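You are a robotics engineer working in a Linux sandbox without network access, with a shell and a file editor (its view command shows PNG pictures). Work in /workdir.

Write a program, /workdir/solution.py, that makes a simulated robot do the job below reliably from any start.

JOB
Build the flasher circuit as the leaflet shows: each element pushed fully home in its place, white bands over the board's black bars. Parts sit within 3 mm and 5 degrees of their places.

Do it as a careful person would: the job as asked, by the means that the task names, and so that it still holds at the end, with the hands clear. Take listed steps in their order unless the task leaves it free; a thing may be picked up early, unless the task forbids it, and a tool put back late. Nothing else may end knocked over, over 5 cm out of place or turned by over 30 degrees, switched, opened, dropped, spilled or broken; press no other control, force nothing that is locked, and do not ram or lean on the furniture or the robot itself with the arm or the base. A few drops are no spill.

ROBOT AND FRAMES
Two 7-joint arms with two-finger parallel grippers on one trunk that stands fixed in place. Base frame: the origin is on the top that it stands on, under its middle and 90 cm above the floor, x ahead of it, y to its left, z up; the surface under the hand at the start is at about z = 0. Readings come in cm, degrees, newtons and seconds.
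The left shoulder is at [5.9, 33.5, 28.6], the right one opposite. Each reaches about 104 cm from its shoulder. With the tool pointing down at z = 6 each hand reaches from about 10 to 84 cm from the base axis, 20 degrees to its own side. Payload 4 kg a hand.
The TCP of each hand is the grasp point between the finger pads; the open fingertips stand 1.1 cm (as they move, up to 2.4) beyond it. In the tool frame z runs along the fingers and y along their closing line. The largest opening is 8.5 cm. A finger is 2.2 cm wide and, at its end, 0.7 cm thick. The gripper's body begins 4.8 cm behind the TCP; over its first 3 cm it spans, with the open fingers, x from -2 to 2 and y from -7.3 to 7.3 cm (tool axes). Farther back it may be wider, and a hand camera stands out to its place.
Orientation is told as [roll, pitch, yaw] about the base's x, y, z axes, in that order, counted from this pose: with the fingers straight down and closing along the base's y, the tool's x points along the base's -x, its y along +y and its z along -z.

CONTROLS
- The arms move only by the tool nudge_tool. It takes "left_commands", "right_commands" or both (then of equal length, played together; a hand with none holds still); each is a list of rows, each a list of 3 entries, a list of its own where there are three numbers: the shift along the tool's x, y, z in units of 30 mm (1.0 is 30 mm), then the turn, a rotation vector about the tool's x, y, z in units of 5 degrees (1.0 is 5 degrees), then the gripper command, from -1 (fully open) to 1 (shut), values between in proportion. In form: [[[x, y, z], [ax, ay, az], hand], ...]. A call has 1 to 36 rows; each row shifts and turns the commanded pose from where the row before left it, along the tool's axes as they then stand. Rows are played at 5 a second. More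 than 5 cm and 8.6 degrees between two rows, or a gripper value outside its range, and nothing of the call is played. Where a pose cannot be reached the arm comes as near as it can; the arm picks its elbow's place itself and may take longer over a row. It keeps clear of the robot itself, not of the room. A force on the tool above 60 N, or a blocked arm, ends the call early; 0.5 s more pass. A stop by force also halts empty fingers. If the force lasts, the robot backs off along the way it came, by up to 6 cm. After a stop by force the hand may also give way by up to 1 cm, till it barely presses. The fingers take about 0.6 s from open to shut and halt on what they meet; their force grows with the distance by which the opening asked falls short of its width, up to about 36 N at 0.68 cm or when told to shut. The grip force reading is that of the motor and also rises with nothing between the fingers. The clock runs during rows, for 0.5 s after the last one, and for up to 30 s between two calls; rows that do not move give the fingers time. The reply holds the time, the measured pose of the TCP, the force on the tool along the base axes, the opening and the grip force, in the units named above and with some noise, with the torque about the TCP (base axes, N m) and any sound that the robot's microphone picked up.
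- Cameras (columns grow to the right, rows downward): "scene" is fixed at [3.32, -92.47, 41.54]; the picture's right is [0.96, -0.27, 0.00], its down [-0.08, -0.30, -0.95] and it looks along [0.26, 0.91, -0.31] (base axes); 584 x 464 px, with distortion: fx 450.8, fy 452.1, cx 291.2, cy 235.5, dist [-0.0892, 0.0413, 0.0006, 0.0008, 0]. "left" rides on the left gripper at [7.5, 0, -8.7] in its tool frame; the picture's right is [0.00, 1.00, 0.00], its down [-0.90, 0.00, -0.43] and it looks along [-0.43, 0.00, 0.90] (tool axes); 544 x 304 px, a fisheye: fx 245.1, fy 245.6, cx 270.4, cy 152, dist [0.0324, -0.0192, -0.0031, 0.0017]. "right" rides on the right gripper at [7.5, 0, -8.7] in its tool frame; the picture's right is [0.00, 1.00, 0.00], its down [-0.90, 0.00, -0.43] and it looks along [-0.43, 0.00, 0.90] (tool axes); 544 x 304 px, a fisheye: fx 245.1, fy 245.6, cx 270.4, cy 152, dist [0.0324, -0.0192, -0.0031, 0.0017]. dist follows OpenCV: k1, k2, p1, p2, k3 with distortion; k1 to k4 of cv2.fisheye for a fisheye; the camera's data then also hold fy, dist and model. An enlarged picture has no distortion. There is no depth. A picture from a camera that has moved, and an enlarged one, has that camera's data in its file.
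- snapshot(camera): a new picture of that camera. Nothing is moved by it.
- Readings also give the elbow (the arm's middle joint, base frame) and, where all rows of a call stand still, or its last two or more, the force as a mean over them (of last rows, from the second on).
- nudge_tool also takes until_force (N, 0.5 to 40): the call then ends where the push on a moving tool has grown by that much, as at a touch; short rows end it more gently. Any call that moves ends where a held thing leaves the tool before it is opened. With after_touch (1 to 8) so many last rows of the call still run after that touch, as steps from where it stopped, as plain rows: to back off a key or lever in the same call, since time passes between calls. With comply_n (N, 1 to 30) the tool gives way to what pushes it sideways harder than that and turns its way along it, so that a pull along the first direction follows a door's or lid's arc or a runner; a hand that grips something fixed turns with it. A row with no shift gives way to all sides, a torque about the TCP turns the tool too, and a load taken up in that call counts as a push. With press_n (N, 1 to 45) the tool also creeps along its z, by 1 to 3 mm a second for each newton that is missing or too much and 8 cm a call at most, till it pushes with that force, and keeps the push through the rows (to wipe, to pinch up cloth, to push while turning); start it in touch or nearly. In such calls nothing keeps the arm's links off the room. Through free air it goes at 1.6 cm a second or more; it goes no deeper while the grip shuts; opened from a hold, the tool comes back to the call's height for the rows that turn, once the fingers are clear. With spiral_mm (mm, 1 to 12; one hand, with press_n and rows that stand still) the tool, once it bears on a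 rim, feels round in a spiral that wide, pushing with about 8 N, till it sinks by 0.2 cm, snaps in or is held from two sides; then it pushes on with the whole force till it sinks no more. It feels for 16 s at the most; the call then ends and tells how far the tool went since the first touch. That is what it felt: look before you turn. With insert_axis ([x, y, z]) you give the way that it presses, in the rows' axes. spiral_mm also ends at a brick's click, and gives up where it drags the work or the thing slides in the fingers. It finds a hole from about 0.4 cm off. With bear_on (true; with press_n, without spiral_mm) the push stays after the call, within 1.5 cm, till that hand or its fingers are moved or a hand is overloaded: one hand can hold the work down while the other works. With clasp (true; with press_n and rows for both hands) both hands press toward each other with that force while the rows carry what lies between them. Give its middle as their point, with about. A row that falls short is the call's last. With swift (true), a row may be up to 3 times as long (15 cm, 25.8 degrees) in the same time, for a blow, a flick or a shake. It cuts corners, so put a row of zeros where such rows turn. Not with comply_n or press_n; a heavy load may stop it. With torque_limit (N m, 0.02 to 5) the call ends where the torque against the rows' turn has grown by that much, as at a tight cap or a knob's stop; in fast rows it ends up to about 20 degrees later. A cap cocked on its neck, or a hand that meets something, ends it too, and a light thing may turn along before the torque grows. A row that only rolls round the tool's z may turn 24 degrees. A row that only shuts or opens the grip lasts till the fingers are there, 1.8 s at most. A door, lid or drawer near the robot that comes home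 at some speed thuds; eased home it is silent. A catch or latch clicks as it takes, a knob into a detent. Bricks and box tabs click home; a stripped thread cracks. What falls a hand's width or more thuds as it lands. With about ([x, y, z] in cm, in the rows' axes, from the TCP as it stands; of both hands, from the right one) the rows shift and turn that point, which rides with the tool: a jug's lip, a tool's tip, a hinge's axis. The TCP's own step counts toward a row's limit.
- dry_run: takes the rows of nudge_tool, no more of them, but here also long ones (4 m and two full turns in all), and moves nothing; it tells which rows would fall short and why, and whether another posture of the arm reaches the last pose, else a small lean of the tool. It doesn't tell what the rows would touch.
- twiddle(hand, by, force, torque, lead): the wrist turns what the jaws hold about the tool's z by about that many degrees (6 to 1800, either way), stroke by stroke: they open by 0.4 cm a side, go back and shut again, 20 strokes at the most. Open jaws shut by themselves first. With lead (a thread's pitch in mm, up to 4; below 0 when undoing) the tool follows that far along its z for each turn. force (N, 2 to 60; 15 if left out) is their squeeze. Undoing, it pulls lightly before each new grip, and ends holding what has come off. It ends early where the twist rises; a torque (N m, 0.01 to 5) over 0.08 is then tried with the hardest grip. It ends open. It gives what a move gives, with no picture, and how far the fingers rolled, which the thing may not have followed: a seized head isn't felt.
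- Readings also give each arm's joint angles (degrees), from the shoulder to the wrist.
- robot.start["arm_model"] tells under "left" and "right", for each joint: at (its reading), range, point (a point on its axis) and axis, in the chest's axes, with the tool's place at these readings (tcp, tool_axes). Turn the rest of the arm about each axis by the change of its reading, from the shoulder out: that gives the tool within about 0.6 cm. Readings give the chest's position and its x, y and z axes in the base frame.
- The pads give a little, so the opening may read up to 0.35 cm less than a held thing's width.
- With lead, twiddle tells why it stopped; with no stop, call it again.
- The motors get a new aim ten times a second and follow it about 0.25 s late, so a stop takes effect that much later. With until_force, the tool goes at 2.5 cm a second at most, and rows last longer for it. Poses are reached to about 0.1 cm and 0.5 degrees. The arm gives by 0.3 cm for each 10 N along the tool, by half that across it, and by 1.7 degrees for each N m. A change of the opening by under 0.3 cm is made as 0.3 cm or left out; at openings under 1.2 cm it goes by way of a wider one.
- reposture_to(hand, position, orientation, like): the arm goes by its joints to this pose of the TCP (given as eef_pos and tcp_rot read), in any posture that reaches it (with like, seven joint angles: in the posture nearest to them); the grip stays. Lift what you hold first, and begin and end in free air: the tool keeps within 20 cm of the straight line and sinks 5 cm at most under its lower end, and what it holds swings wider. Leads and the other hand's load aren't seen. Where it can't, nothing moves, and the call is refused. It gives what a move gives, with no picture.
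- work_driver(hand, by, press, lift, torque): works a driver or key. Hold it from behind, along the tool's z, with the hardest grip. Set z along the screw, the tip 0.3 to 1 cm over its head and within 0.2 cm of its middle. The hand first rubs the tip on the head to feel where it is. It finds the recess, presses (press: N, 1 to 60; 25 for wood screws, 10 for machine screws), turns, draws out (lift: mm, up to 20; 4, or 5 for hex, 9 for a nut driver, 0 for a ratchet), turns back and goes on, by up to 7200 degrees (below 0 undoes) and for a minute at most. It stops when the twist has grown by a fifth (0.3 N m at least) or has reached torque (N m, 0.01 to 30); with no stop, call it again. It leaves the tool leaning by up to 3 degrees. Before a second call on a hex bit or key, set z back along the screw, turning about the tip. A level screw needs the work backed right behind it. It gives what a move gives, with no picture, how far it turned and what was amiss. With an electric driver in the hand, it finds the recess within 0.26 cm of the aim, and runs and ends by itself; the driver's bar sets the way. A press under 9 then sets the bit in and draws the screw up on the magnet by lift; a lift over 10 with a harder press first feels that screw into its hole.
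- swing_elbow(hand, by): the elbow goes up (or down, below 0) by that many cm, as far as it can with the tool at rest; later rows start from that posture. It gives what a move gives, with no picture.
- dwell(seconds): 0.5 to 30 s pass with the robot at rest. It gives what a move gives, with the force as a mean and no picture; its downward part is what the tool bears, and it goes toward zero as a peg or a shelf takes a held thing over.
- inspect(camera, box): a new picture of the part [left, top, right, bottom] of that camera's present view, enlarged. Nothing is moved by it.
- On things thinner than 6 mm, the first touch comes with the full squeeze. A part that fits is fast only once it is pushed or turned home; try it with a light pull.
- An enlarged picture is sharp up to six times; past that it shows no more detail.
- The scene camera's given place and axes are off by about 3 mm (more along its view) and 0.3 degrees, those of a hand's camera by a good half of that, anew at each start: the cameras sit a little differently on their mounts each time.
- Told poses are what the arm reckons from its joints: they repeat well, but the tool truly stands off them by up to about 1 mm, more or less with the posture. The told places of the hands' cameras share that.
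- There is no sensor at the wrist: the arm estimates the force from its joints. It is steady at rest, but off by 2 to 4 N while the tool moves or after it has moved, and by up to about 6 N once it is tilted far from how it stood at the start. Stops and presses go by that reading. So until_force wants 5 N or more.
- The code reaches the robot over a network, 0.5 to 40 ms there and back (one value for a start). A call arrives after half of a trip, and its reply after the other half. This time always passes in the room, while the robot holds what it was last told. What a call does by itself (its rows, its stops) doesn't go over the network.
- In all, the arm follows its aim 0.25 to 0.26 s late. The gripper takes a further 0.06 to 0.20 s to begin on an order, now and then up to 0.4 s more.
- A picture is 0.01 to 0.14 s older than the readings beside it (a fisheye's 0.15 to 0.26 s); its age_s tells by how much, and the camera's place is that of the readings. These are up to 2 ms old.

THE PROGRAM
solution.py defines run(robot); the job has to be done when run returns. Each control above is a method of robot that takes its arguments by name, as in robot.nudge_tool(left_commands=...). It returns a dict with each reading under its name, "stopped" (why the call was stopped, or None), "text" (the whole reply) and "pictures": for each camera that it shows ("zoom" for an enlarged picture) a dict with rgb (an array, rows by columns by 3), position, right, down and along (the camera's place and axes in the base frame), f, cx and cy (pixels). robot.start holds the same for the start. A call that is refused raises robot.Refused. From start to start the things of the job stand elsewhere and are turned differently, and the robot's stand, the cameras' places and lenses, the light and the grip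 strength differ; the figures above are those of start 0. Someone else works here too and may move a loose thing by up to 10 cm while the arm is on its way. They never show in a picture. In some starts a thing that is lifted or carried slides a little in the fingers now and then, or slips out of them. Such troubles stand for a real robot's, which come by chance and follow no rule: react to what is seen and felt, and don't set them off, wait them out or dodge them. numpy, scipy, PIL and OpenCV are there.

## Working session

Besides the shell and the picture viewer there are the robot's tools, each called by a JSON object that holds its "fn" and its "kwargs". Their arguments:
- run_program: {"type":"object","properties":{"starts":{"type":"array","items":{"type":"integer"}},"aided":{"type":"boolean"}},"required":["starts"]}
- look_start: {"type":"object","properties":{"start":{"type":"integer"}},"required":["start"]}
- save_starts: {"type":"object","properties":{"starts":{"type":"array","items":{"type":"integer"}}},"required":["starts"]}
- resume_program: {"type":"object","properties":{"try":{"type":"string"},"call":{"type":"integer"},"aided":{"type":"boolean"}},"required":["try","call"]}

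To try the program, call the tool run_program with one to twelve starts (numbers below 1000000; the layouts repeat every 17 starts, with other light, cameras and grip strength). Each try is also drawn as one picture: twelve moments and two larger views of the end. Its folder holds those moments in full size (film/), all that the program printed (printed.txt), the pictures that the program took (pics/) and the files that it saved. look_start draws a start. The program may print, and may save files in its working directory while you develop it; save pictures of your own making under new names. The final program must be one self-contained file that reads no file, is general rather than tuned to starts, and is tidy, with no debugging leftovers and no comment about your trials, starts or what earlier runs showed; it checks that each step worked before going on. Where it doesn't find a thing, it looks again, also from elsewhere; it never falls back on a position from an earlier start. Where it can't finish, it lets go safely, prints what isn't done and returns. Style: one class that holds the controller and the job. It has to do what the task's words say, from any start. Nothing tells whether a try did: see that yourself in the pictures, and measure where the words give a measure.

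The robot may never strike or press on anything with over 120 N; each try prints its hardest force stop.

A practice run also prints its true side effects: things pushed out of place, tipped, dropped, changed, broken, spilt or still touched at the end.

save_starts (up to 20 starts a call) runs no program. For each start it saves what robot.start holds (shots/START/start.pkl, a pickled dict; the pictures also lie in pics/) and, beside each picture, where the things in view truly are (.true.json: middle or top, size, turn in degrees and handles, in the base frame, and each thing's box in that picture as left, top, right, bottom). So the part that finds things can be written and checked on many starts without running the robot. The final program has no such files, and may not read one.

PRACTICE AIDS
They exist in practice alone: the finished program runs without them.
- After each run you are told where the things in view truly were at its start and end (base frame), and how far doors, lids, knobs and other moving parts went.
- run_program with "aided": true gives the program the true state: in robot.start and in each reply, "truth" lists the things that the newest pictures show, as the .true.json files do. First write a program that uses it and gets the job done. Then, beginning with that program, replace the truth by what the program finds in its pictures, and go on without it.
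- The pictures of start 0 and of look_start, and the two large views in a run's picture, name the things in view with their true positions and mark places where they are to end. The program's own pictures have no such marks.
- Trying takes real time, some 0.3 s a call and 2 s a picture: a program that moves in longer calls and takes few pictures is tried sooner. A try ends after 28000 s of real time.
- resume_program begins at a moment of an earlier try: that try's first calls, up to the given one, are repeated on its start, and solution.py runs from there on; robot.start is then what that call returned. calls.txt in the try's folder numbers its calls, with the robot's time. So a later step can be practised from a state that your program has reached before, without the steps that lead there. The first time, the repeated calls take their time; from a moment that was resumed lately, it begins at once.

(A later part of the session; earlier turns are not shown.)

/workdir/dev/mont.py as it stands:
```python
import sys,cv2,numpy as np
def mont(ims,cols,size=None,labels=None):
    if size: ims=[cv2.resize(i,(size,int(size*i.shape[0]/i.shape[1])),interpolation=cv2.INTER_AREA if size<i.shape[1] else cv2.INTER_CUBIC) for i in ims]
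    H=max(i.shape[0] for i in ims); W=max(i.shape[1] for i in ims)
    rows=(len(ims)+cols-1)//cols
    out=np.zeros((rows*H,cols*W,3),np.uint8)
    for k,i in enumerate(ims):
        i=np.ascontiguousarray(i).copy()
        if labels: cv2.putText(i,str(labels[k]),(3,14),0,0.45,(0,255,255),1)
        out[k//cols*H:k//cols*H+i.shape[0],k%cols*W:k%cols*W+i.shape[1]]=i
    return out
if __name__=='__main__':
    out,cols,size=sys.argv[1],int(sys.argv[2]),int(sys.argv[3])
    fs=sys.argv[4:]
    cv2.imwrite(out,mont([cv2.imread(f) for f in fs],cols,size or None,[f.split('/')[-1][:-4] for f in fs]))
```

```bash
cd /workdir; ls runs/; grep go runs/005*/log.txt
```

```text
002_start1
003_start0
004_start0
005_start0
005_start1
005_start2
005_start3
005_start4
005_start5
runs/005_start0/log.txt:go left 3 err [-0.04  0.   -0.01] [-0.1  0.3 -0. ] None t 1.1 real 1.4 [-23.4, 12.0, -34.9, 84.2, 4.8, 95.4, 168.5] [-0.4, -0.1, -0.5]
runs/005_start0/log.txt:go right 5 err [-0.01 -0.08 -0.02] [-0.02  0.    0.1 ] None t 2.8 real 1.2 [7.6, 35.0, -14.0, 47.7, 4.8, 107.5, 161.3] [-0.2, -0.7, 0.5]
runs/005_start0/log.txt:go right 1 err [ 0.04  0.05 -0.04] [-0.02  0.    0.1 ] None t 3.5 real 0.5 [7.8, 35.2, -14.0, 47.5, 4.8, 107.6, 161.2] [-0.9, 0.3, 0.3]
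runs/005_start0/log.txt:go right 7 err [-0.04  0.09  0.05] [-0.12  0.1   0.1 ] None t 5.5 real 2.5 [16.5, 5.3, -23.4, 90.4, -4.2, 92.4, 140.2] [0.8, 0.7, -0.4]
runs/005_start0/log.txt:go right 6 err [-0.04 -0.1  -0.09] [ 0.45 -0.2  -0.3 ] None t 7.5 real 2.0 [-9.2, 14.4, -13.5, 79.5, 2.2, 96.7, 175.6] [0.5, -0.4, -0.5]
runs/005_start0/log.txt:go left 4 err [-0.02 -0.04 -0.02] [ 0.06 -0.4   0.2 ] None t 8.8 real 1.0 [-1.9, 37.1, -33.4, 48.0, 15.5, 108.7, 156.2] [-2.6, 0.2, -0.7]
runs/005_start0/log.txt:go left 7 err [-0.04  0.15 -0.13] [ 0.05  0.4  -0.3 ] None t 10.9 real 2.4 [-4.4, 4.5, -42.2, 92.3, -2.9, 92.0, 142.4] [-0.2, 0.5, 0.4]
runs/005_start0/log.txt:go left 4 err [ 0.04 -0.01 -0.01] [-0.02 -0.2   0.1 ] None t 12.3 real 1.7 [14.0, 27.6, -42.0, 79.8, 9.9, 85.3, 124.9] [-0.2, 0.2, 0.3]
runs/005_start1/log.txt:go left 4 err [-0.08  0.04  0.05] [-0.1  0.3 -0. ] None t 1.3 real 1.3 [-27.6, 12.9, -40.8, 84.1, 6.1, 95.6, 167.0] [-1.4, -0.8, 0.9]
runs/005_start1/log.txt:go right 3 err [ 0.04  0.05 -0.06] [ 0.04 -0.2  -0.2 ] None t 2.8 real 1.4 [-8.2, 46.4, -68.9, 46.2, 38.2, 114.9, 140.9] [-0.2, -0.1, -0.2]
runs/005_start1/log.txt:go right 1 err [-0.01 -0.06  0.13] [-0.25  0.4   0.29] None t 3.5 real 0.8 [-8.4, 46.0, -69.1, 46.8, 38.4, 114.5, 141.2] [0.7, -0.5, -1.4]
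runs/005_start1/log.txt:go right 7 err [-0.03  0.05  0.02] [-0.05  0.1  -0.3 ] None t 5.6 real 2.7 [-24.0, 22.0, -86.7, 89.6, 13.1, 93.7, 116.7] [1.3, -0.6, -0.2]
runs/005_start1/log.txt:go right 6 err [ 0.1  -0.04 -0.14] [ 0.58 -0.6   0.1 ] None t 7.4 real 2.0 [-44.3, 36.5, -86.6, 77.9, 29.9, 105.9, 142.9] [0.9, 0.5, -0.8]
runs/005_start1/log.txt:go left 4 err [ 0.    0.05 -0.05] [-0.08 -0.3  -0.1 ] None t 8.7 real 1.4 [-3.6, 37.8, -37.8, 48.1, 17.9, 108.9, 154.9] [-0.6, -1.3, 1.0]
runs/005_start1/log.txt:go left 7 err [-0.07 -0.13 -0.13] [0.18 0.4  0.1 ] None t 10.6 real 1.9 [-7.8, 5.2, -47.1, 92.0, -2.1, 92.0, 140.6] [-1.3, -1.7, -0.3]
runs/005_start1/log.txt:go left 4 err [0.1  0.   0.08] [-0.1 -0.3  0. ] None t 12.2 real 1.8 [12.1, 28.5, -45.6, 79.6, 11.5, 85.7, 123.5] [-2.4, 0.5, -0.5]
runs/005_start2/log.txt:go left 4 err [-0.04 -0.04  0.02] [0.2 0.1 0. ] None t 1.3 real 1.2 [-124.9, -39.5, -76.6, 83.5, -32.4, 110.8, -136.8] [-1.1, -0.4, -0.3]
runs/005_start2/log.txt:go right 6 err [-0.01  0.08  0.02] [-0.03  0.1   0.2 ] None t 3.8 real 2.4 [15.2, 34.1, 3.5, 48.1, -4.2, 107.5, 167.2] [-1.4, 1.3, 1.0]
runs/005_start2/log.txt:go right 1 err [ 0.05 -0.08  0.01] [ 0.05  0.1  -0.3 ] None t 5.2 real 1.1 [15.0, 34.1, 3.5, 48.2, -4.3, 107.4, 166.9] [-1.4, 1.5, 0.7]
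runs/005_start2/log.txt:go right 7 err [-0.02 -0.07  0.08] [ 0.06 -0.3   0.2 ] None t 7.9 real 2.6 [30.4, 4.5, -7.3, 90.8, -5.8, 92.9, 142.6] [-0.4, 0.4, 1.0]
runs/005_start2/log.txt:go right 6 err [-0.06  0.11  0.04] [ 0.33  0.   -0.2 ] None t 10.6 real 2.9 [-9.2, 14.2, -13.9, 79.5, 2.3, 96.6, 175.3] [-2.7, 0.8, 0.0]
runs/005_start2/log.txt:go left 4 err [-0.01  0.03  0.05] [ 0.18 -0.3   0.1 ] None t 12.0 real 1.9 [-146.5, -44.3, -109.6, 47.6, -40.9, 118.0, -165.4] [-1.1, 0.4, 0.3]
runs/005_start2/log.txt:go left 7 err [-0.06  0.05 -0.19] [-0.02  0.3   0.1 ] None t 13.9 real 2.3 [-81.9, -31.1, -74.2, 92.0, -28.9, 105.9, -173.3] [-0.9, -1.0, 0.5]
runs/005_start2/log.txt:go left 4 err [ 0.   -0.07  0.01] [ 0.1 -0.2 -0. ] None t 15.4 real 1.4 [-99.7, -49.1, -86.0, 79.3, -49.0, 110.0, -175.5] [-0.9, -0.2, 2.5]
runs/005_start3/log.txt:go left 4 err [-0.07  0.02 -0.03] [0.08 0.1  0.1 ] None t 1.5 real 1.5 [-15.5, 10.9, -24.8, 84.5, 3.1, 95.4, 170.7] [0.4, 0.7, -2.1]
runs/005_start3/log.txt:go right 2 err [0.04 0.01 0.04] [ 0.  -0.2  0. ] None t 2.6 real 1.2 [-6.5, 43.7, -59.5, 46.1, 31.8, 112.9, 144.7] [-0.8, 0.0, 0.3]
runs/005_start3/log.txt:go right 1 err [0.04 0.   0.01] [-0.2 -0.2  0. ] None t 3.4 real 0.8 [-6.5, 43.6, -59.5, 46.2, 31.9, 112.8, 144.7] [-0.3, 0.4, 0.0]
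runs/005_start3/log.txt:go right 7 err [-0.14 -0.07 -0.31] [0.  0.5 0. ] None t 5.4 real 1.7 [-22.4, 14.6, -75.7, 90.6, 6.6, 91.5, 126.2] [0.0, 0.4, -0.4]
runs/005_start3/log.txt:go right 6 err [0.09 0.15 0.03] [ 0.02  0.   -0.1 ] None t 8.0 real 2.4 [-41.8, 27.5, -71.3, 78.1, 21.4, 101.1, 153.1] [-0.6, 0.7, 0.4]
runs/005_start3/log.txt:go left 4 err [ 0.05 -0.03 -0.01] [-0.22 -0.2   0.1 ] None t 9.3 real 1.2 [1.0, 35.7, -24.9, 48.4, 10.6, 107.7, 159.4] [-0.5, 0.5, -1.8]
runs/005_start3/log.txt:go left 7 err [-0.15  0.13 -0.07] [-0.22  0.1   0.1 ] None t 11.5 real 2.1 [3.0, 3.7, -33.6, 92.5, -4.0, 92.2, 143.3] [0.7, 1.1, -0.7]
runs/005_start3/log.txt:go left 4 err [ 0.07  0.   -0.02] [ 0.02  0.   -0.1 ] None t 13.7 real 2.6 [19.0, 25.5, -33.2, 80.1, 6.0, 84.8, 128.9] [-0.8, 1.4, -1.2]
runs/005_start4/log.txt:go left 4 err [-0.1   0.09  0.05] [-0.07  0.3  -0.2 ] None t 1.3 real 1.5 [-13.4, 10.4, -21.8, 84.6, 2.4, 95.3, 171.9] [-0.8, -1.5, -0.3]
runs/005_start4/log.txt:go right 3 err [-0.04 -0.06 -0.01] [0.1 0.2 0. ] None t 2.5 real 1.3 [-2.5, 38.8, -41.5, 47.5, 20.1, 109.1, 151.4] [0.2, 1.0, -2.4]
runs/005_start4/log.txt:go right 1 err [-0.04  0.06  0.05] [0.  0.1 0. ] None t 3.3 real 0.6 [-2.1, 38.9, -41.4, 47.0, 20.2, 109.4, 151.3] [0.0, 0.7, -2.1]
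runs/005_start4/log.txt:go right 7 err [ 0.01 -0.03  0.05] [-0.18 -0.1  -0.1 ] None t 5.4 real 1.9 [-6.7, 8.4, -51.1, 89.7, -0.5, 92.4, 135.4] [0.7, 0.3, -0.7]
runs/005_start4/log.txt:go right 6 err [ 0.08  0.04 -0.07] [-0.08 -0.2  -0.1 ] None t 8.0 real 2.4 [-26.5, 17.9, -39.7, 78.6, 9.2, 97.5, 167.5] [-0.9, 0.0, -0.6]
runs/005_start4/log.txt:go left 4 err [ 0.02  0.02 -0.01] [ 0.17 -0.    0.2 ] None t 9.3 real 1.1 [2.2, 35.2, -22.2, 48.7, 9.5, 107.4, 160.2] [-0.8, -1.9, -1.7]
runs/005_start4/log.txt:go left 7 err [ 0.    0.07 -0.04] [0.08 0.4  0.1 ] None t 11.3 real 1.5 [5.8, 3.7, -31.1, 92.3, -3.8, 92.3, 143.1] [0.7, -0.2, 0.3]
runs/005_start4/log.txt:go left 4 err [0.04 0.04 0.09] [-0.22 -0.3   0.1 ] None t 13.4 real 2.2 [20.1, 25.0, -30.9, 80.1, 4.6, 84.8, 130.0] [-1.5, 0.0, -1.0]
runs/005_start5/log.txt:go left 7 err [-0.08  0.04  0.04] [0.1 0.2 0. ] None t 2.2 real 2.8 [40.0, 10.7, 44.3, 86.2, -6.6, 95.9, -175.6] [-1.8, 0.1, 1.5]
runs/005_start5/log.txt:go right 7 err [0.03 0.07 0.08] [-0.08 -0.   -0.1 ] None t 4.9 real 3.0 [15.3, 34.3, 3.8, 47.7, -4.4, 107.8, 167.0] [3.0, -1.7, 2.6]
runs/005_start5/log.txt:go right 1 err [-0.09 -0.08 -0.07] [-0.08 -0.1  -0.1 ] None t 6.4 real 1.5 [15.2, 34.0, 3.8, 48.5, -4.3, 107.4, 167.2] [2.4, -0.6, 2.2]
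runs/005_start5/log.txt:go right 7 err [ 0.04 -0.1  -0.05] [-0.08 -0.   -0.1 ] None t 9.1 real 2.7 [31.0, 4.5, -7.0, 91.0, -5.6, 92.5, 142.2] [3.3, 0.5, 1.4]
runs/005_start5/log.txt:go right 6 err [-0.01  0.14 -0.06] [ 0.08 -0.1   0.1 ] None t 11.8 real 3.4 [-10.0, 14.4, -15.3, 79.5, 2.8, 96.6, 175.0] [1.8, 1.3, 1.7]
runs/005_start5/log.txt:go left 4 err [ 0.02  0.05 -0.1 ] [ 0.28 -0.    0.1 ] None t 13.1 real 1.7 [31.2, 37.1, 47.4, 50.6, -25.9, 110.9, -175.6] [-1.5, -0.5, 2.0]
runs/005_start5/log.txt:go left 7 err [-0.08  0.    0.09] [-0.5  0.1 -0. ] None t 15.3 real 2.9 [105.2, 29.0, 109.7, 94.7, -27.0, 105.2, -175.6] [0.0, 0.2, 1.7]
runs/005_start5/log.txt:go left 4 err [ 0.04 -0.01 -0.11] [ 0.22  0.   -0.1 ] None t 16.8 real 2.0 [84.6, 49.3, 96.9, 82.7, -48.8, 109.9, -175.3] [-1.7, 0.1, 1.7]
```

{"fn": "run_program", "kwargs": {"starts": [6,7,8,9,10,11,12,13,14,15,16]}}

```text
start 6: the program ran to its end; ended at 17 s after 18 calls; force stops 0; side effects: none; picture: runs/006_start6/film.png
truly, at the start (base frame, cm): plug-in transistor middle [45.0, 46.6, 2.0], turned -74.0 degrees; plug-in transistor middle [45.5, -12.3, 2.5], turned 0.0 degrees; plug-in capacitor middle [50.2, 14.1, 0.9], turned 6.0 degrees; plug-in capacitor middle [49.7, 4.7, 0.9], turned -116.0 degrees; yellow resistor middle [52.6, 38.7, 0.9], turned -170.0 degrees; yellow resistor middle [37.4, -16.6, 0.9], turned 93.0 degrees; blue resistor middle [16.8, 25.4, 0.9], turned -133.0 degrees; blue resistor middle [57.2, -16.4, 0.9], turned -102.0 degrees; red lamp module middle [17.7, 41.8, 0.9], turned -72.0 degrees; green lamp module middle [12.7, -10.4, 0.9], turned 164.0 degrees; bridging plug middle [15.2, 0.0, 0.9], turned -76.0 degrees; bridging plug middle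 [19.6, 11.0, 0.9], turned 179.0 degrees; bridging plug middle [53.2, 45.0, 0.9], turned 80.0 degrees; plug-in fuse middle [34.4, 47.4, 0.9], turned -101.0 degrees; plug-in diode middle [12.0, 6.8, 0.9], turned -77.0 degrees; plug-in switch middle [49.4, 28.8, 0.9], turned 79.0 degrees
truly, at the end (base frame, cm): plug-in transistor middle [45.0, 46.6, 2.0], turned -74.0 degrees; plug-in transistor middle [45.5, -12.3, 2.5], turned 0.0 degrees; plug-in capacitor middle [50.2, 14.1, 0.9], turned 6.0 degrees; plug-in capacitor middle [49.7, 4.7, 0.9], turned -116.0 degrees; yellow resistor middle [52.6, 38.7, 0.9], turned -170.0 degrees; yellow resistor middle [37.4, -16.6, 0.9], turned 93.0 degrees; blue resistor middle [16.8, 25.4, 0.9], turned -133.0 degrees; blue resistor middle [57.2, -16.4, 0.9], turned -102.0 degrees; red lamp module middle [17.7, 41.8, 0.9], turned -72.0 degrees; green lamp module middle [12.7, -10.4, 0.9], turned 164.0 degrees; bridging plug middle [15.2, 0.0, 0.9], turned -76.0 degrees; bridging plug middle [19.6, 11.0, 0.9], turned 179.0 degrees; bridging plug middle [53.2, 45.0, 0.9], turned 80.0 degrees; plug-in fuse middle [34.4, 47.4, 0.9], turned -101.0 degrees; plug-in diode middle [12.0, 6.8, 0.9], turned -77.0 degrees; plug-in switch middle [49.4, 28.8, 0.9], turned 79.0 degrees

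start 7: the program ran to its end; ended at 12 s after 18 calls; force stops 0; side effects: none; picture: runs/006_start7/film.png
truly, at the start (base frame, cm): plug-in transistor middle [23.2, 28.5, 2.0], turned -68.0 degrees; plug-in transistor middle [45.5, -32.3, 2.5], turned 0.0 degrees; plug-in capacitor middle [54.4, 24.6, 0.9], turned 106.0 degrees; plug-in capacitor middle [17.2, -33.3, 0.9], turned 143.0 degrees; yellow resistor middle [19.7, 21.8, 0.9], turned 13.0 degrees; yellow resistor middle [19.6, -5.7, 0.9], turned 27.0 degrees; blue resistor middle [49.0, -4.3, 0.9], turned 83.0 degrees; blue resistor middle [37.1, -37.2, 0.9], turned -2.0 degrees; red lamp module middle [12.5, 9.4, 0.9], turned -151.0 degrees; green lamp module middle [49.7, -20.4, 0.9], turned 65.0 degrees; bridging plug middle [11.4, -11.4, 0.9], turned 52.0 degrees; bridging plug middle [54.9, -33.9, 0.9], turned 28.0 degrees; bridging plug middle [37.6, 27.4, 0.9], turned -49.0 degrees; plug-in fuse middle [13.3, -5.3, 0.9], turned 95.0 degrees; plug-in diode middle [49.7, -12.8, 0.9], turned 19.0 degrees; plug-in switch middle [17.1, 1.4, 0.9], turned -64.0 degrees
truly, at the end (base frame, cm): plug-in transistor middle [23.2, 28.5, 2.0], turned -68.0 degrees; plug-in transistor middle [45.5, -32.3, 2.5], turned 0.0 degrees; plug-in capacitor middle [54.4, 24.6, 0.9], turned 106.0 degrees; plug-in capacitor middle [17.2, -33.3, 0.9], turned 143.0 degrees; yellow resistor middle [19.7, 21.8, 0.9], turned 13.0 degrees; yellow resistor middle [19.6, -5.7, 0.9], turned 27.0 degrees; blue resistor middle [49.0, -4.3, 0.9], turned 83.0 degrees; blue resistor middle [37.1, -37.2, 0.9], turned -2.0 degrees; red lamp module middle [12.5, 9.4, 0.9], turned -151.0 degrees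; green lamp module middle [49.7, -20.4, 0.9], turned 65.0 degrees; bridging plug middle [11.4, -11.4, 0.9], turned 52.0 degrees; bridging plug middle [54.9, -33.9, 0.9], turned 28.0 degrees; bridging plug middle [37.6, 27.4, 0.9], turned -49.0 degrees; plug-in fuse middle [13.3, -5.3, 0.9], turned 95.0 degrees; plug-in diode middle [49.7, -12.8, 0.9], turned 19.0 degrees; plug-in switch middle [17.1, 1.4, 0.9], turned -64.0 degrees

start 8: the program ran to its end; ended at 17 s after 18 calls; force stops 0; side effects: none; picture: runs/006_start8/film.png
truly, at the start (base frame, cm): plug-in transistor middle [39.1, 50.3, 2.0], turned 166.0 degrees; plug-in transistor middle [43.6, -17.1, 1.9], turned -14.0 degrees; plug-in capacitor middle [48.4, 11.5, 0.9], turned -7.0 degrees; plug-in capacitor middle [58.6, -19.0, 0.9], turned 142.0 degrees; yellow resistor middle [54.9, 47.2, 0.9], turned -100.0 degrees; yellow resistor middle [48.9, -0.9, 0.9], turned 92.0 degrees; blue resistor middle [53.3, 40.5, 0.9], turned -33.0 degrees; blue resistor middle [11.9, -3.2, 0.9], turned -102.0 degrees; red lamp module middle [49.1, 22.3, 0.9], turned -94.0 degrees; green lamp module middle [34.5, -16.8, 0.9], turned -97.0 degrees; bridging plug middle [14.1, 11.0, 0.9], turned -159.0 degrees; bridging plug middle [11.7, -11.2, 0.9], turned 134.0 degrees; bridging plug middle [21.7, 34.3, 0.9], turned -82.0 degrees; plug-in fuse middle [15.5, 36.8, 0.9], turned -17.0 degrees; plug-in diode middle [39.3, -7.1, 2.5], turned 0.0 degrees; plug-in switch middle [32.7, 50.0, 0.9], turned 78.0 degrees
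truly, at the end (base frame, cm): plug-in transistor middle [39.1, 50.3, 2.0], turned 166.0 degrees; plug-in transistor middle [43.6, -17.1, 1.9], turned -14.0 degrees; plug-in capacitor middle [48.4, 11.5, 0.9], turned -7.0 degrees; plug-in capacitor middle [58.6, -19.0, 0.9], turned 142.0 degrees; yellow resistor middle [54.9, 47.2, 0.9], turned -100.0 degrees; yellow resistor middle [48.9, -0.9, 0.9], turned 92.0 degrees; blue resistor middle [53.3, 40.5, 0.9], turned -33.0 degrees; blue resistor middle [11.9, -3.2, 0.9], turned -102.0 degrees; red lamp module middle [49.1, 22.3, 0.9], turned -94.0 degrees; green lamp module middle [34.5, -16.8, 0.9], turned -97.0 degrees; bridging plug middle [14.1, 11.0, 0.9], turned -159.0 degrees; bridging plug middle [11.7, -11.2, 0.9], turned 134.0 degrees; bridging plug middle [21.7, 34.3, 0.9], turned -82.0 degrees; plug-in fuse middle [15.5, 36.8, 0.9], turned -17.0 degrees; plug-in diode middle [39.3, -7.1, 2.5], turned 0.0 degrees; plug-in switch middle [32.7, 50.0, 0.9], turned 78.0 degrees

start 9: the program ran to its end; ended at 13 s after 18 calls; force stops 0; side effects: none; picture: runs/006_start9/film.png
truly, at the start (base frame, cm): plug-in transistor middle [51.5, 12.3, 1.8], turned 89.0 degrees; plug-in transistor middle [54.4, -33.3, 2.0], turned 96.0 degrees; plug-in capacitor middle [14.3, 3.9, 0.9], turned 66.0 degrees; plug-in capacitor middle [49.6, -20.3, 0.9], turned 62.0 degrees; yellow resistor middle [40.2, 30.0, 0.9], turned 33.0 degrees; yellow resistor middle [16.2, -10.9, 0.9], turned -83.0 degrees; blue resistor middle [21.0, 7.8, 0.9], turned -63.0 degrees; blue resistor middle [41.8, -37.0, 0.9], turned -166.0 degrees; red lamp module middle [56.7, 25.3, 0.9], turned 173.0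 degrees; green lamp module middle [17.9, -36.6, 0.9], turned 32.0 degrees; bridging plug middle [17.3, -27.4, 0.9], turned -61.0 degrees; bridging plug middle [15.0, -17.8, 0.9], turned -116.0 degrees; bridging plug middle [14.3, 24.1, 0.9], turned -144.0 degrees; plug-in fuse middle [18.2, -5.1, 0.9], turned -101.0 degrees; plug-in diode middle [49.1, -10.2, 0.9], turned 146.0 degrees; plug-in switch middle [27.7, 31.2, 0.9], turned 107.0 degrees
truly, at the end (base frame, cm): plug-in transistor middle [51.5, 12.3, 1.8], turned 89.0 degrees; plug-in transistor middle [54.4, -33.3, 2.0], turned 96.0 degrees; plug-in capacitor middle [14.3, 3.9, 0.9], turned 66.0 degrees; plug-in capacitor middle [49.6, -20.3, 0.9], turned 62.0 degrees; yellow resistor middle [40.2, 30.0, 0.9], turned 33.0 degrees; yellow resistor middle [16.2, -10.9, 0.9], turned -83.0 degrees; blue resistor middle [21.0, 7.8, 0.9], turned -63.0 degrees; blue resistor middle [41.8, -37.0, 0.9], turned -166.0 degrees; red lamp module middle [56.7, 25.3, 0.9], turned 173.0 degrees; green lamp module middle [17.9, -36.6, 0.9], turned 32.0 degrees; bridging plug middle [17.3, -27.4, 0.9], turned -61.0 degrees; bridging plug middle [15.0, -17.8, 0.9], turned -116.0 degrees; bridging plug middle [14.3, 24.1, 0.9], turned -144.0 degrees; plug-in fuse middle [18.2, -5.1, 0.9], turned -101.0 degrees; plug-in diode middle [49.1, -10.2, 0.9], turned 146.0 degrees; plug-in switch middle [27.7, 31.2, 0.9], turned 107.0 degrees

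start 10: the program ran to its end; ended at 13 s after 18 calls; force stops 0; side effects: none; picture: runs/006_start10/film.png
truly, at the start (base frame, cm): plug-in transistor middle [12.0, 14.9, 2.0], turned 34.0 degrees; plug-in transistor middle [49.5, -26.9, 2.0], turned 84.0 degrees; plug-in capacitor middle [49.8, 37.8, 0.9], turned -101.0 degrees; plug-in capacitor middle [4.7, -14.5, 0.9], turned -22.0 degrees; yellow resistor middle [8.7, 23.5, 0.9], turned -115.0 degrees; yellow resistor middle [40.5, -17.1, 2.5], turned 0.0 degrees; blue resistor middle [42.0, 40.3, 0.9], turned -74.0 degrees; blue resistor middle [12.2, -14.5, 0.9], turned -71.0 degrees; red lamp module middle [14.2, -1.5, 0.9], turned -72.0 degrees; green lamp module middle [28.1, -22.3, 2.8], turned 0.0 degrees; bridging plug middle [21.9, -17.1, 2.2], turned 0.0 degrees; bridging plug middle [11.5, -22.6, 0.9], turned -72.0 degrees; bridging plug middle [9.9, 8.3, 0.9], turned -2.0 degrees; plug-in fuse middle [33.9, 37.6, 0.9], turned 76.0 degrees; plug-in diode middle [15.1, -8.3, 0.9], turned -95.0 degrees; plug-in switch middle [44.6, 9.9, 0.9], turned 65.0 degrees
truly, at the end (base frame, cm): plug-in transistor middle [12.0, 14.9, 2.0], turned 34.0 degrees; plug-in transistor middle [49.5, -26.9, 2.0], turned 84.0 degrees; plug-in capacitor middle [49.8, 37.8, 0.9], turned -101.0 degrees; plug-in capacitor middle [4.7, -14.5, 0.9], turned -22.0 degrees; yellow resistor middle [8.7, 23.5, 0.9], turned -115.0 degrees; yellow resistor middle [40.5, -17.1, 2.5], turned 0.0 degrees; blue resistor middle [42.0, 40.3, 0.9], turned -74.0 degrees; blue resistor middle [12.2, -14.5, 0.9], turned -71.0 degrees; red lamp module middle [14.2, -1.5, 0.9], turned -72.0 degrees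; green lamp module middle [28.1, -22.3, 2.8], turned 0.0 degrees; bridging plug middle [21.9, -17.1, 2.2], turned 0.0 degrees; bridging plug middle [11.5, -22.6, 0.9], turned -72.0 degrees; bridging plug middle [9.9, 8.3, 0.9], turned -2.0 degrees; plug-in fuse middle [33.9, 37.6, 0.9], turned 76.0 degrees; plug-in diode middle [15.1, -8.3, 0.9], turned -95.0 degrees; plug-in switch middle [44.6, 9.9, 0.9], turned 65.0 degrees

start 11: the program ran to its end; ended at 15 s after 18 calls; force stops 0; side effects: none; picture: runs/006_start11/film.png
truly, at the start (base frame, cm): plug-in transistor middle [54.5, 34.5, 2.0], turned -61.0 degrees; plug-in transistor middle [45.5, -17.3, 2.5], turned 0.0 degrees; plug-in capacitor middle [49.8, 47.4, 0.9], turned 166.0 degrees; plug-in capacitor middle [55.2, -24.3, 0.9], turned -26.0 degrees; yellow resistor middle [21.8, 41.8, 0.9], turned 128.0 degrees; yellow resistor middle [13.8, -1.0, 0.9], turned 36.0 degrees; blue resistor middle [17.6, 15.4, 0.9], turned -116.0 degrees; blue resistor middle [35.7, -23.1, 0.9], turned 47.0 degrees; red lamp module middle [33.2, 41.0, 0.9], turned 75.0 degrees; green lamp module middle [58.9, -17.6, 0.9], turned -172.0 degrees; bridging plug middle [17.1, -9.0, 0.9], turned 10.0 degrees; bridging plug middle [48.9, -6.2, 0.9], turned -50.0 degrees; bridging plug middle [9.0, 23.8, 0.9], turned -78.0 degrees; plug-in fuse middle [49.6, 24.3, 0.9], turned -21.0 degrees; plug-in diode middle [26.4, -21.7, 0.9], turned 11.0 degrees; plug-in switch middle [45.5, 29.1, 2.5], turned 0.0 degrees
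truly, at the end (base frame, cm): plug-in transistor middle [54.5, 34.5, 2.0], turned -61.0 degrees; plug-in transistor middle [45.5, -17.3, 2.5], turned 0.0 degrees; plug-in capacitor middle [49.8, 47.4, 0.9], turned 166.0 degrees; plug-in capacitor middle [55.2, -24.3, 0.9], turned -26.0 degrees; yellow resistor middle [21.8, 41.8, 0.9], turned 128.0 degrees; yellow resistor middle [13.8, -1.0, 0.9], turned 36.0 degrees; blue resistor middle [17.6, 15.4, 0.9], turned -116.0 degrees; blue resistor middle [35.7, -23.1, 0.9], turned 47.0 degrees; red lamp module middle [33.2, 41.0, 0.9], turned 75.0 degrees; green lamp module middle [58.9, -17.6, 0.9], turned -172.0 degrees; bridging plug middle [17.1, -9.0, 0.9], turned 10.0 degrees; bridging plug middle [48.9, -6.2, 0.9], turned -50.0 degrees; bridging plug middle [9.0, 23.8, 0.9], turned -78.0 degrees; plug-in fuse middle [49.6, 24.3, 0.9], turned -21.0 degrees; plug-in diode middle [26.4, -21.7, 0.9], turned 11.0 degrees; plug-in switch middle [45.5, 29.1, 2.5], turned 0.0 degrees

start 12: the program ran to its end; ended at 15 s after 18 calls; force stops 0; side effects: none; picture: runs/006_start12/film.png
truly, at the start (base frame, cm): plug-in transistor middle [47.1, 42.9, 2.3], turned 48.0 degrees; plug-in transistor middle [47.8, -13.5, 2.5], turned -1.0 degrees; plug-in capacitor middle [57.6, 42.9, 0.9], turned 179.0 degrees; plug-in capacitor middle [53.2, -12.6, 0.9], turned 47.0 degrees; yellow resistor middle [26.6, 45.8, 0.9], turned -31.0 degrees; yellow resistor middle [49.6, 6.7, 0.9], turned -118.0 degrees; blue resistor middle [7.1, 19.0, 0.9], turned 92.0 degrees; blue resistor middle [18.1, 20.8, 0.9], turned 2.0 degrees; red lamp module middle [37.6, 45.6, 0.9], turned -137.0 degrees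; green lamp module middle [10.1, -10.3, 0.9], turned -152.0 degrees; bridging plug middle [16.5, -7.7, 0.9], turned 101.0 degrees; bridging plug middle [41.6, -13.3, 2.2], turned -1.0 degrees; bridging plug middle [49.7, 15.5, 0.9], turned 103.0 degrees; plug-in fuse middle [15.3, 41.8, 0.9], turned -87.0 degrees; plug-in diode middle [48.9, -0.5, 0.9], turned 62.0 degrees; plug-in switch middle [31.6, 44.3, 0.9], turned 33.0 degrees
truly, at the end (base frame, cm): plug-in transistor middle [47.1, 42.9, 2.3], turned 48.0 degrees; plug-in transistor middle [47.8, -13.5, 2.5], turned -1.0 degrees; plug-in capacitor middle [57.6, 42.9, 0.9], turned 179.0 degrees; plug-in capacitor middle [53.2, -12.6, 0.9], turned 47.0 degrees; yellow resistor middle [26.6, 45.8, 0.9], turned -31.0 degrees; yellow resistor middle [49.6, 6.7, 0.9], turned -118.0 degrees; blue resistor middle [7.1, 19.0, 0.9], turned 92.0 degrees; blue resistor middle [18.1, 20.8, 0.9], turned 2.0 degrees; red lamp module middle [37.6, 45.6, 0.9], turned -137.0 degrees; green lamp module middle [10.1, -10.3, 0.9], turned -152.0 degrees; bridging plug middle [16.5, -7.7, 0.9], turned 101.0 degrees; bridging plug middle [41.6, -13.3, 2.2], turned -1.0 degrees; bridging plug middle [49.7, 15.5, 0.9], turned 103.0 degrees; plug-in fuse middle [15.3, 41.8, 0.9], turned -87.0 degrees; plug-in diode middle [48.9, -0.5, 0.9], turned 62.0 degrees; plug-in switch middle [31.6, 44.3, 0.9], turned 33.0 degrees

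start 13: the program ran to its end; ended at 13 s after 18 calls; force stops 0; side effects: none; picture: runs/006_start13/film.png
truly, at the start (base frame, cm): plug-in transistor middle [23.3, 32.3, 2.0], turned -56.0 degrees; plug-in transistor middle [13.6, -19.0, 1.8], turned 38.0 degrees; plug-in capacitor middle [11.8, 24.6, 0.9], turned 71.0 degrees; plug-in capacitor middle [22.9, -31.9, 0.9], turned -9.0 degrees; yellow resistor middle [7.8, 14.9, 0.9], turned -74.0 degrees; yellow resistor middle [45.4, -4.8, 0.9], turned 101.0 degrees; blue resistor middle [11.8, 2.0, 0.9], turned -13.0 degrees; blue resistor middle [47.3, -25.5, 0.9], turned -2.0 degrees; red lamp module middle [12.0, -7.7, 0.9], turned 3.0 degrees; green lamp module middle [54.5, -30.0, 0.9], turned 152.0 degrees; bridging plug middle [45.0, -13.5, 0.9], turned 101.0 degrees; bridging plug middle [31.8, -31.3, 0.9], turned 70.0 degrees; bridging plug middle [42.7, 32.9, 0.9], turned -32.0 degrees; plug-in fuse middle [14.6, 8.8, 0.9], turned 107.0 degrees; plug-in diode middle [44.2, 2.1, 0.9], turned 142.0 degrees; plug-in switch middle [44.5, 13.3, 0.9], turned -28.0 degrees
truly, at the end (base frame, cm): plug-in transistor middle [23.3, 32.3, 2.0], turned -56.0 degrees; plug-in transistor middle [13.6, -19.0, 1.8], turned 38.0 degrees; plug-in capacitor middle [11.8, 24.6, 0.9], turned 71.0 degrees; plug-in capacitor middle [22.9, -31.9, 0.9], turned -9.0 degrees; yellow resistor middle [7.8, 14.9, 0.9], turned -74.0 degrees; yellow resistor middle [45.4, -4.8, 0.9], turned 101.0 degrees; blue resistor middle [11.8, 2.0, 0.9], turned -13.0 degrees; blue resistor middle [47.3, -25.5, 0.9], turned -2.0 degrees; red lamp module middle [12.0, -7.7, 0.9], turned 3.0 degrees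; green lamp module middle [54.5, -30.0, 0.9], turned 152.0 degrees; bridging plug middle [45.0, -13.5, 0.9], turned 101.0 degrees; bridging plug middle [31.8, -31.3, 0.9], turned 70.0 degrees; bridging plug middle [42.7, 32.9, 0.9], turned -32.0 degrees; plug-in fuse middle [14.6, 8.8, 0.9], turned 107.0 degrees; plug-in diode middle [44.2, 2.1, 0.9], turned 142.0 degrees; plug-in switch middle [44.5, 13.3, 0.9], turned -28.0 degrees

start 14: the program ran to its end; ended at 15 s after 18 calls; force stops 0; side effects: none; picture: runs/006_start14/film.png
truly, at the start (base frame, cm): plug-in transistor middle [19.6, 39.7, 2.0], turned 76.0 degrees; plug-in transistor middle [49.6, 13.8, 2.0], turned 128.0 degrees; plug-in capacitor middle [34.6, 49.9, 0.9], turned 172.0 degrees; plug-in capacitor middle [10.8, 12.0, 0.9], turned -108.0 degrees; yellow resistor middle [12.3, 23.1, 0.9], turned -124.0 degrees; yellow resistor middle [55.0, -13.2, 0.9], turned -68.0 degrees; blue resistor middle [48.8, 46.5, 0.9], turned -90.0 degrees; blue resistor middle [13.5, -9.0, 0.9], turned -160.0 degrees; red lamp module middle [48.9, 21.1, 0.9], turned -126.0 degrees; green lamp module middle [49.2, -2.5, 0.9], turned 50.0 degrees; bridging plug middle [41.1, -17.2, 0.9], turned -155.0 degrees; bridging plug middle [37.7, -3.8, 1.4], turned 0.0 degrees; bridging plug middle [19.4, 8.0, 0.9], turned 145.0 degrees; plug-in fuse middle [18.9, 26.8, 0.9], turned 75.0 degrees; plug-in diode middle [48.4, 4.1, 0.9], turned -89.0 degrees; plug-in switch middle [48.8, 30.0, 0.9], turned 82.0 degrees
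truly, at the end (base frame, cm): plug-in transistor middle [19.6, 39.7, 2.0], turned 76.0 degrees; plug-in transistor middle [49.6, 13.8, 2.0], turned 128.0 degrees; plug-in capacitor middle [34.6, 49.9, 0.9], turned 172.0 degrees; plug-in capacitor middle [10.8, 12.0, 0.9], turned -108.0 degrees; yellow resistor middle [12.3, 23.1, 0.9], turned -124.0 degrees; yellow resistor middle [55.0, -13.2, 0.9], turned -68.0 degrees; blue resistor middle [48.8, 46.5, 0.9], turned -90.0 degrees; blue resistor middle [13.5, -9.0, 0.9], turned -160.0 degrees; red lamp module middle [48.9, 21.1, 0.9], turned -126.0 degrees; green lamp module middle [49.2, -2.5, 0.9], turned 50.0 degrees; bridging plug middle [41.1, -17.2, 0.9], turned -155.0 degrees; bridging plug middle [37.7, -3.8, 1.4], turned 0.0 degrees; bridging plug middle [19.4, 8.0, 0.9], turned 145.0 degrees; plug-in fuse middle [18.9, 26.8, 0.9], turned 75.0 degrees; plug-in diode middle [48.4, 4.1, 0.9], turned -89.0 degrees; plug-in switch middle [48.8, 30.0, 0.9], turned 82.0 degrees

start 15: the program ran to its end; ended at 13 s after 18 calls; force stops 0; side effects: none; picture: runs/006_start15/film.png
truly, at the start (base frame, cm): plug-in transistor middle [54.5, 24.7, 2.0], turned 28.0 degrees; plug-in transistor middle [27.2, -37.1, 2.2], turned -161.0 degrees; plug-in capacitor middle [51.0, 11.6, 0.9], turned -25.0 degrees; plug-in capacitor middle [15.2, -11.6, 0.9], turned -101.0 degrees; yellow resistor middle [34.2, 24.3, 0.9], turned -101.0 degrees; yellow resistor middle [49.7, -3.9, 0.9], turned 119.0 degrees; blue resistor middle [14.6, 0.1, 0.9], turned -173.0 degrees; blue resistor middle [35.2, -36.8, 0.9], turned -21.0 degrees; red lamp module middle [28.9, 30.2, 0.9], turned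 44.0 degrees; green lamp module middle [19.4, -18.6, 0.9], turned -22.0 degrees; bridging plug middle [52.5, -31.6, 0.9], turned -87.0 degrees; bridging plug middle [50.9, -23.3, 0.9], turned -88.0 degrees; bridging plug middle [20.1, 4.4, 0.9], turned 108.0 degrees; plug-in fuse middle [16.4, 12.1, 0.9], turned -40.0 degrees; plug-in diode middle [38.2, -26.9, 2.5], turned -1.0 degrees; plug-in switch middle [42.2, 27.4, 0.9], turned -113.0 degrees
truly, at the end (base frame, cm): plug-in transistor middle [54.5, 24.7, 2.0], turned 28.0 degrees; plug-in transistor middle [27.2, -37.1, 2.2], turned -161.0 degrees; plug-in capacitor middle [51.0, 11.6, 0.9], turned -25.0 degrees; plug-in capacitor middle [15.2, -11.6, 0.9], turned -101.0 degrees; yellow resistor middle [34.2, 24.3, 0.9], turned -101.0 degrees; yellow resistor middle [49.7, -3.9, 0.9], turned 119.0 degrees; blue resistor middle [14.6, 0.1, 0.9], turned -173.0 degrees; blue resistor middle [35.2, -36.8, 0.9], turned -21.0 degrees; red lamp module middle [28.9, 30.2, 0.9], turned 44.0 degrees; green lamp module middle [19.4, -18.6, 0.9], turned -22.0 degrees; bridging plug middle [52.5, -31.6, 0.9], turned -87.0 degrees; bridging plug middle [50.9, -23.3, 0.9], turned -88.0 degrees; bridging plug middle [20.1, 4.4, 0.9], turned 108.0 degrees; plug-in fuse middle [16.4, 12.1, 0.9], turned -40.0 degrees; plug-in diode middle [38.2, -26.9, 2.5], turned -1.0 degrees; plug-in switch middle [42.2, 27.4, 0.9], turned -113.0 degrees

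start 16: the program ran to its end; ended at 13 s after 18 calls; force stops 0; side effects: none; picture: runs/006_start16/film.png
truly, at the start (base frame, cm): plug-in transistor middle [38.8, 27.2, 2.0], turned -85.0 degrees; plug-in transistor middle [49.6, -20.6, 2.0], turned -10.0 degrees; plug-in capacitor middle [51.1, 25.8, 0.9], turned -72.0 degrees; plug-in capacitor middle [20.5, -18.0, 0.9], turned 113.0 degrees; yellow resistor middle [44.7, 30.1, 0.9], turned -1.0 degrees; yellow resistor middle [16.8, -3.0, 0.9], turned -150.0 degrees; blue resistor middle [31.9, 33.6, 0.9], turned -45.0 degrees; blue resistor middle [15.1, -26.2, 0.9], turned 165.0 degrees; red lamp module middle [48.5, 6.5, 0.9], turned -129.0 degrees; green lamp module middle [54.8, -32.0, 0.9], turned -126.0 degrees; bridging plug middle [26.9, -27.1, 2.2], turned 0.0 degrees; bridging plug middle [21.7, -33.3, 0.9], turned -169.0 degrees; bridging plug middle [14.7, 15.2, 0.9], turned 12.0 degrees; plug-in fuse middle [52.2, 16.4, 0.9], turned -105.0 degrees; plug-in diode middle [39.3, -27.1, 2.5], turned 0.0 degrees; plug-in switch middle [58.9, 20.4, 0.9], turned -172.0 degrees
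truly, at the end (base frame, cm): plug-in transistor middle [38.8, 27.2, 2.0], turned -85.0 degrees; plug-in transistor middle [49.6, -20.6, 2.0], turned -10.0 degrees; plug-in capacitor middle [51.1, 25.8, 0.9], turned -72.0 degrees; plug-in capacitor middle [20.5, -18.0, 0.9], turned 113.0 degrees; yellow resistor middle [44.7, 30.1, 0.9], turned -1.0 degrees; yellow resistor middle [16.8, -3.0, 0.9], turned -150.0 degrees; blue resistor middle [31.9, 33.6, 0.9], turned -45.0 degrees; blue resistor middle [15.1, -26.2, 0.9], turned 165.0 degrees; red lamp module middle [48.5, 6.5, 0.9], turned -129.0 degrees; green lamp module middle [54.8, -32.0, 0.9], turned -126.0 degrees; bridging plug middle [26.9, -27.1, 2.2], turned 0.0 degrees; bridging plug middle [21.7, -33.3, 0.9], turned -169.0 degrees; bridging plug middle [14.7, 15.2, 0.9], turned 12.0 degrees; plug-in fuse middle [52.2, 16.4, 0.9], turned -105.0 degrees; plug-in diode middle [39.3, -27.1, 2.5], turned 0.0 degrees; plug-in switch middle [58.9, 20.4, 0.9], turned -172.0 degrees
```

```bash
cd /workdir; cat > dev/mosaic.py <<'EOF'
import pickle,glob,sys,numpy as np,cv2
sys.path.insert(0,'dev')
from mont import mont
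def mosaic(shots,z=1.0,res=6,xr=(0,72),yr=(-48,56)):
    xs=xr[1]-(np.arange(int((xr[1]-xr[0])*res))+.5)/res; ys=yr[1]-(np.arange(int((yr[1]-yr[0])*res))+.5)/res
    X,Y=np.meshgrid(xs,ys,indexing='ij'); P=np.stack([X,Y,X*0+z],-1)
    out=np.zeros(X.shape+(3,),np.uint8); best=np.full(X.shape,1e9)
    for s in shots:
        if s['tag']!='survey': continue
        p=s['pic']; d=P-p['position']; Z=d@p['along']
        u=p['f']*(d@p['right'])/Z+p['cx']; v=p['f']*(d@p['down'])/Z+p['cy']
        H,W=p['rgb'].shape[:2]
        ok=(u>0)&(u<W-1)&(v>0)&(v<H-1)&(Z>0)
        c=np.hypot(d[...,0]-5,d[...,1])
        im=cv2.remap(cv2.GaussianBlur(p['rgb'],(0,0),0.8),u.astype(np.float32),v.astype(np.float32),cv2.INTER_LINEAR)
        k=ok&(c<best); out[k]=im[k]; best[k]=c[k]
    return out
if __name__=='__main__':
    ims=[]
    for s in range(17):
        f=sorted(glob.glob(f'runs/00[56]_start{s}/shots.pkl'))[0]
        ims.append(mosaic(pickle.load(open(f,'rb')),res=7.5)[:,:,::-1])
    for k in range(3):
        cv2.imwrite(f'pics/mos{k}.png',mont(ims[6*k:6*k+6],2,None,list(range(6*k,6*k+6))))
EOF
python3 dev/mosaic.py
```

```text
(no output)
```

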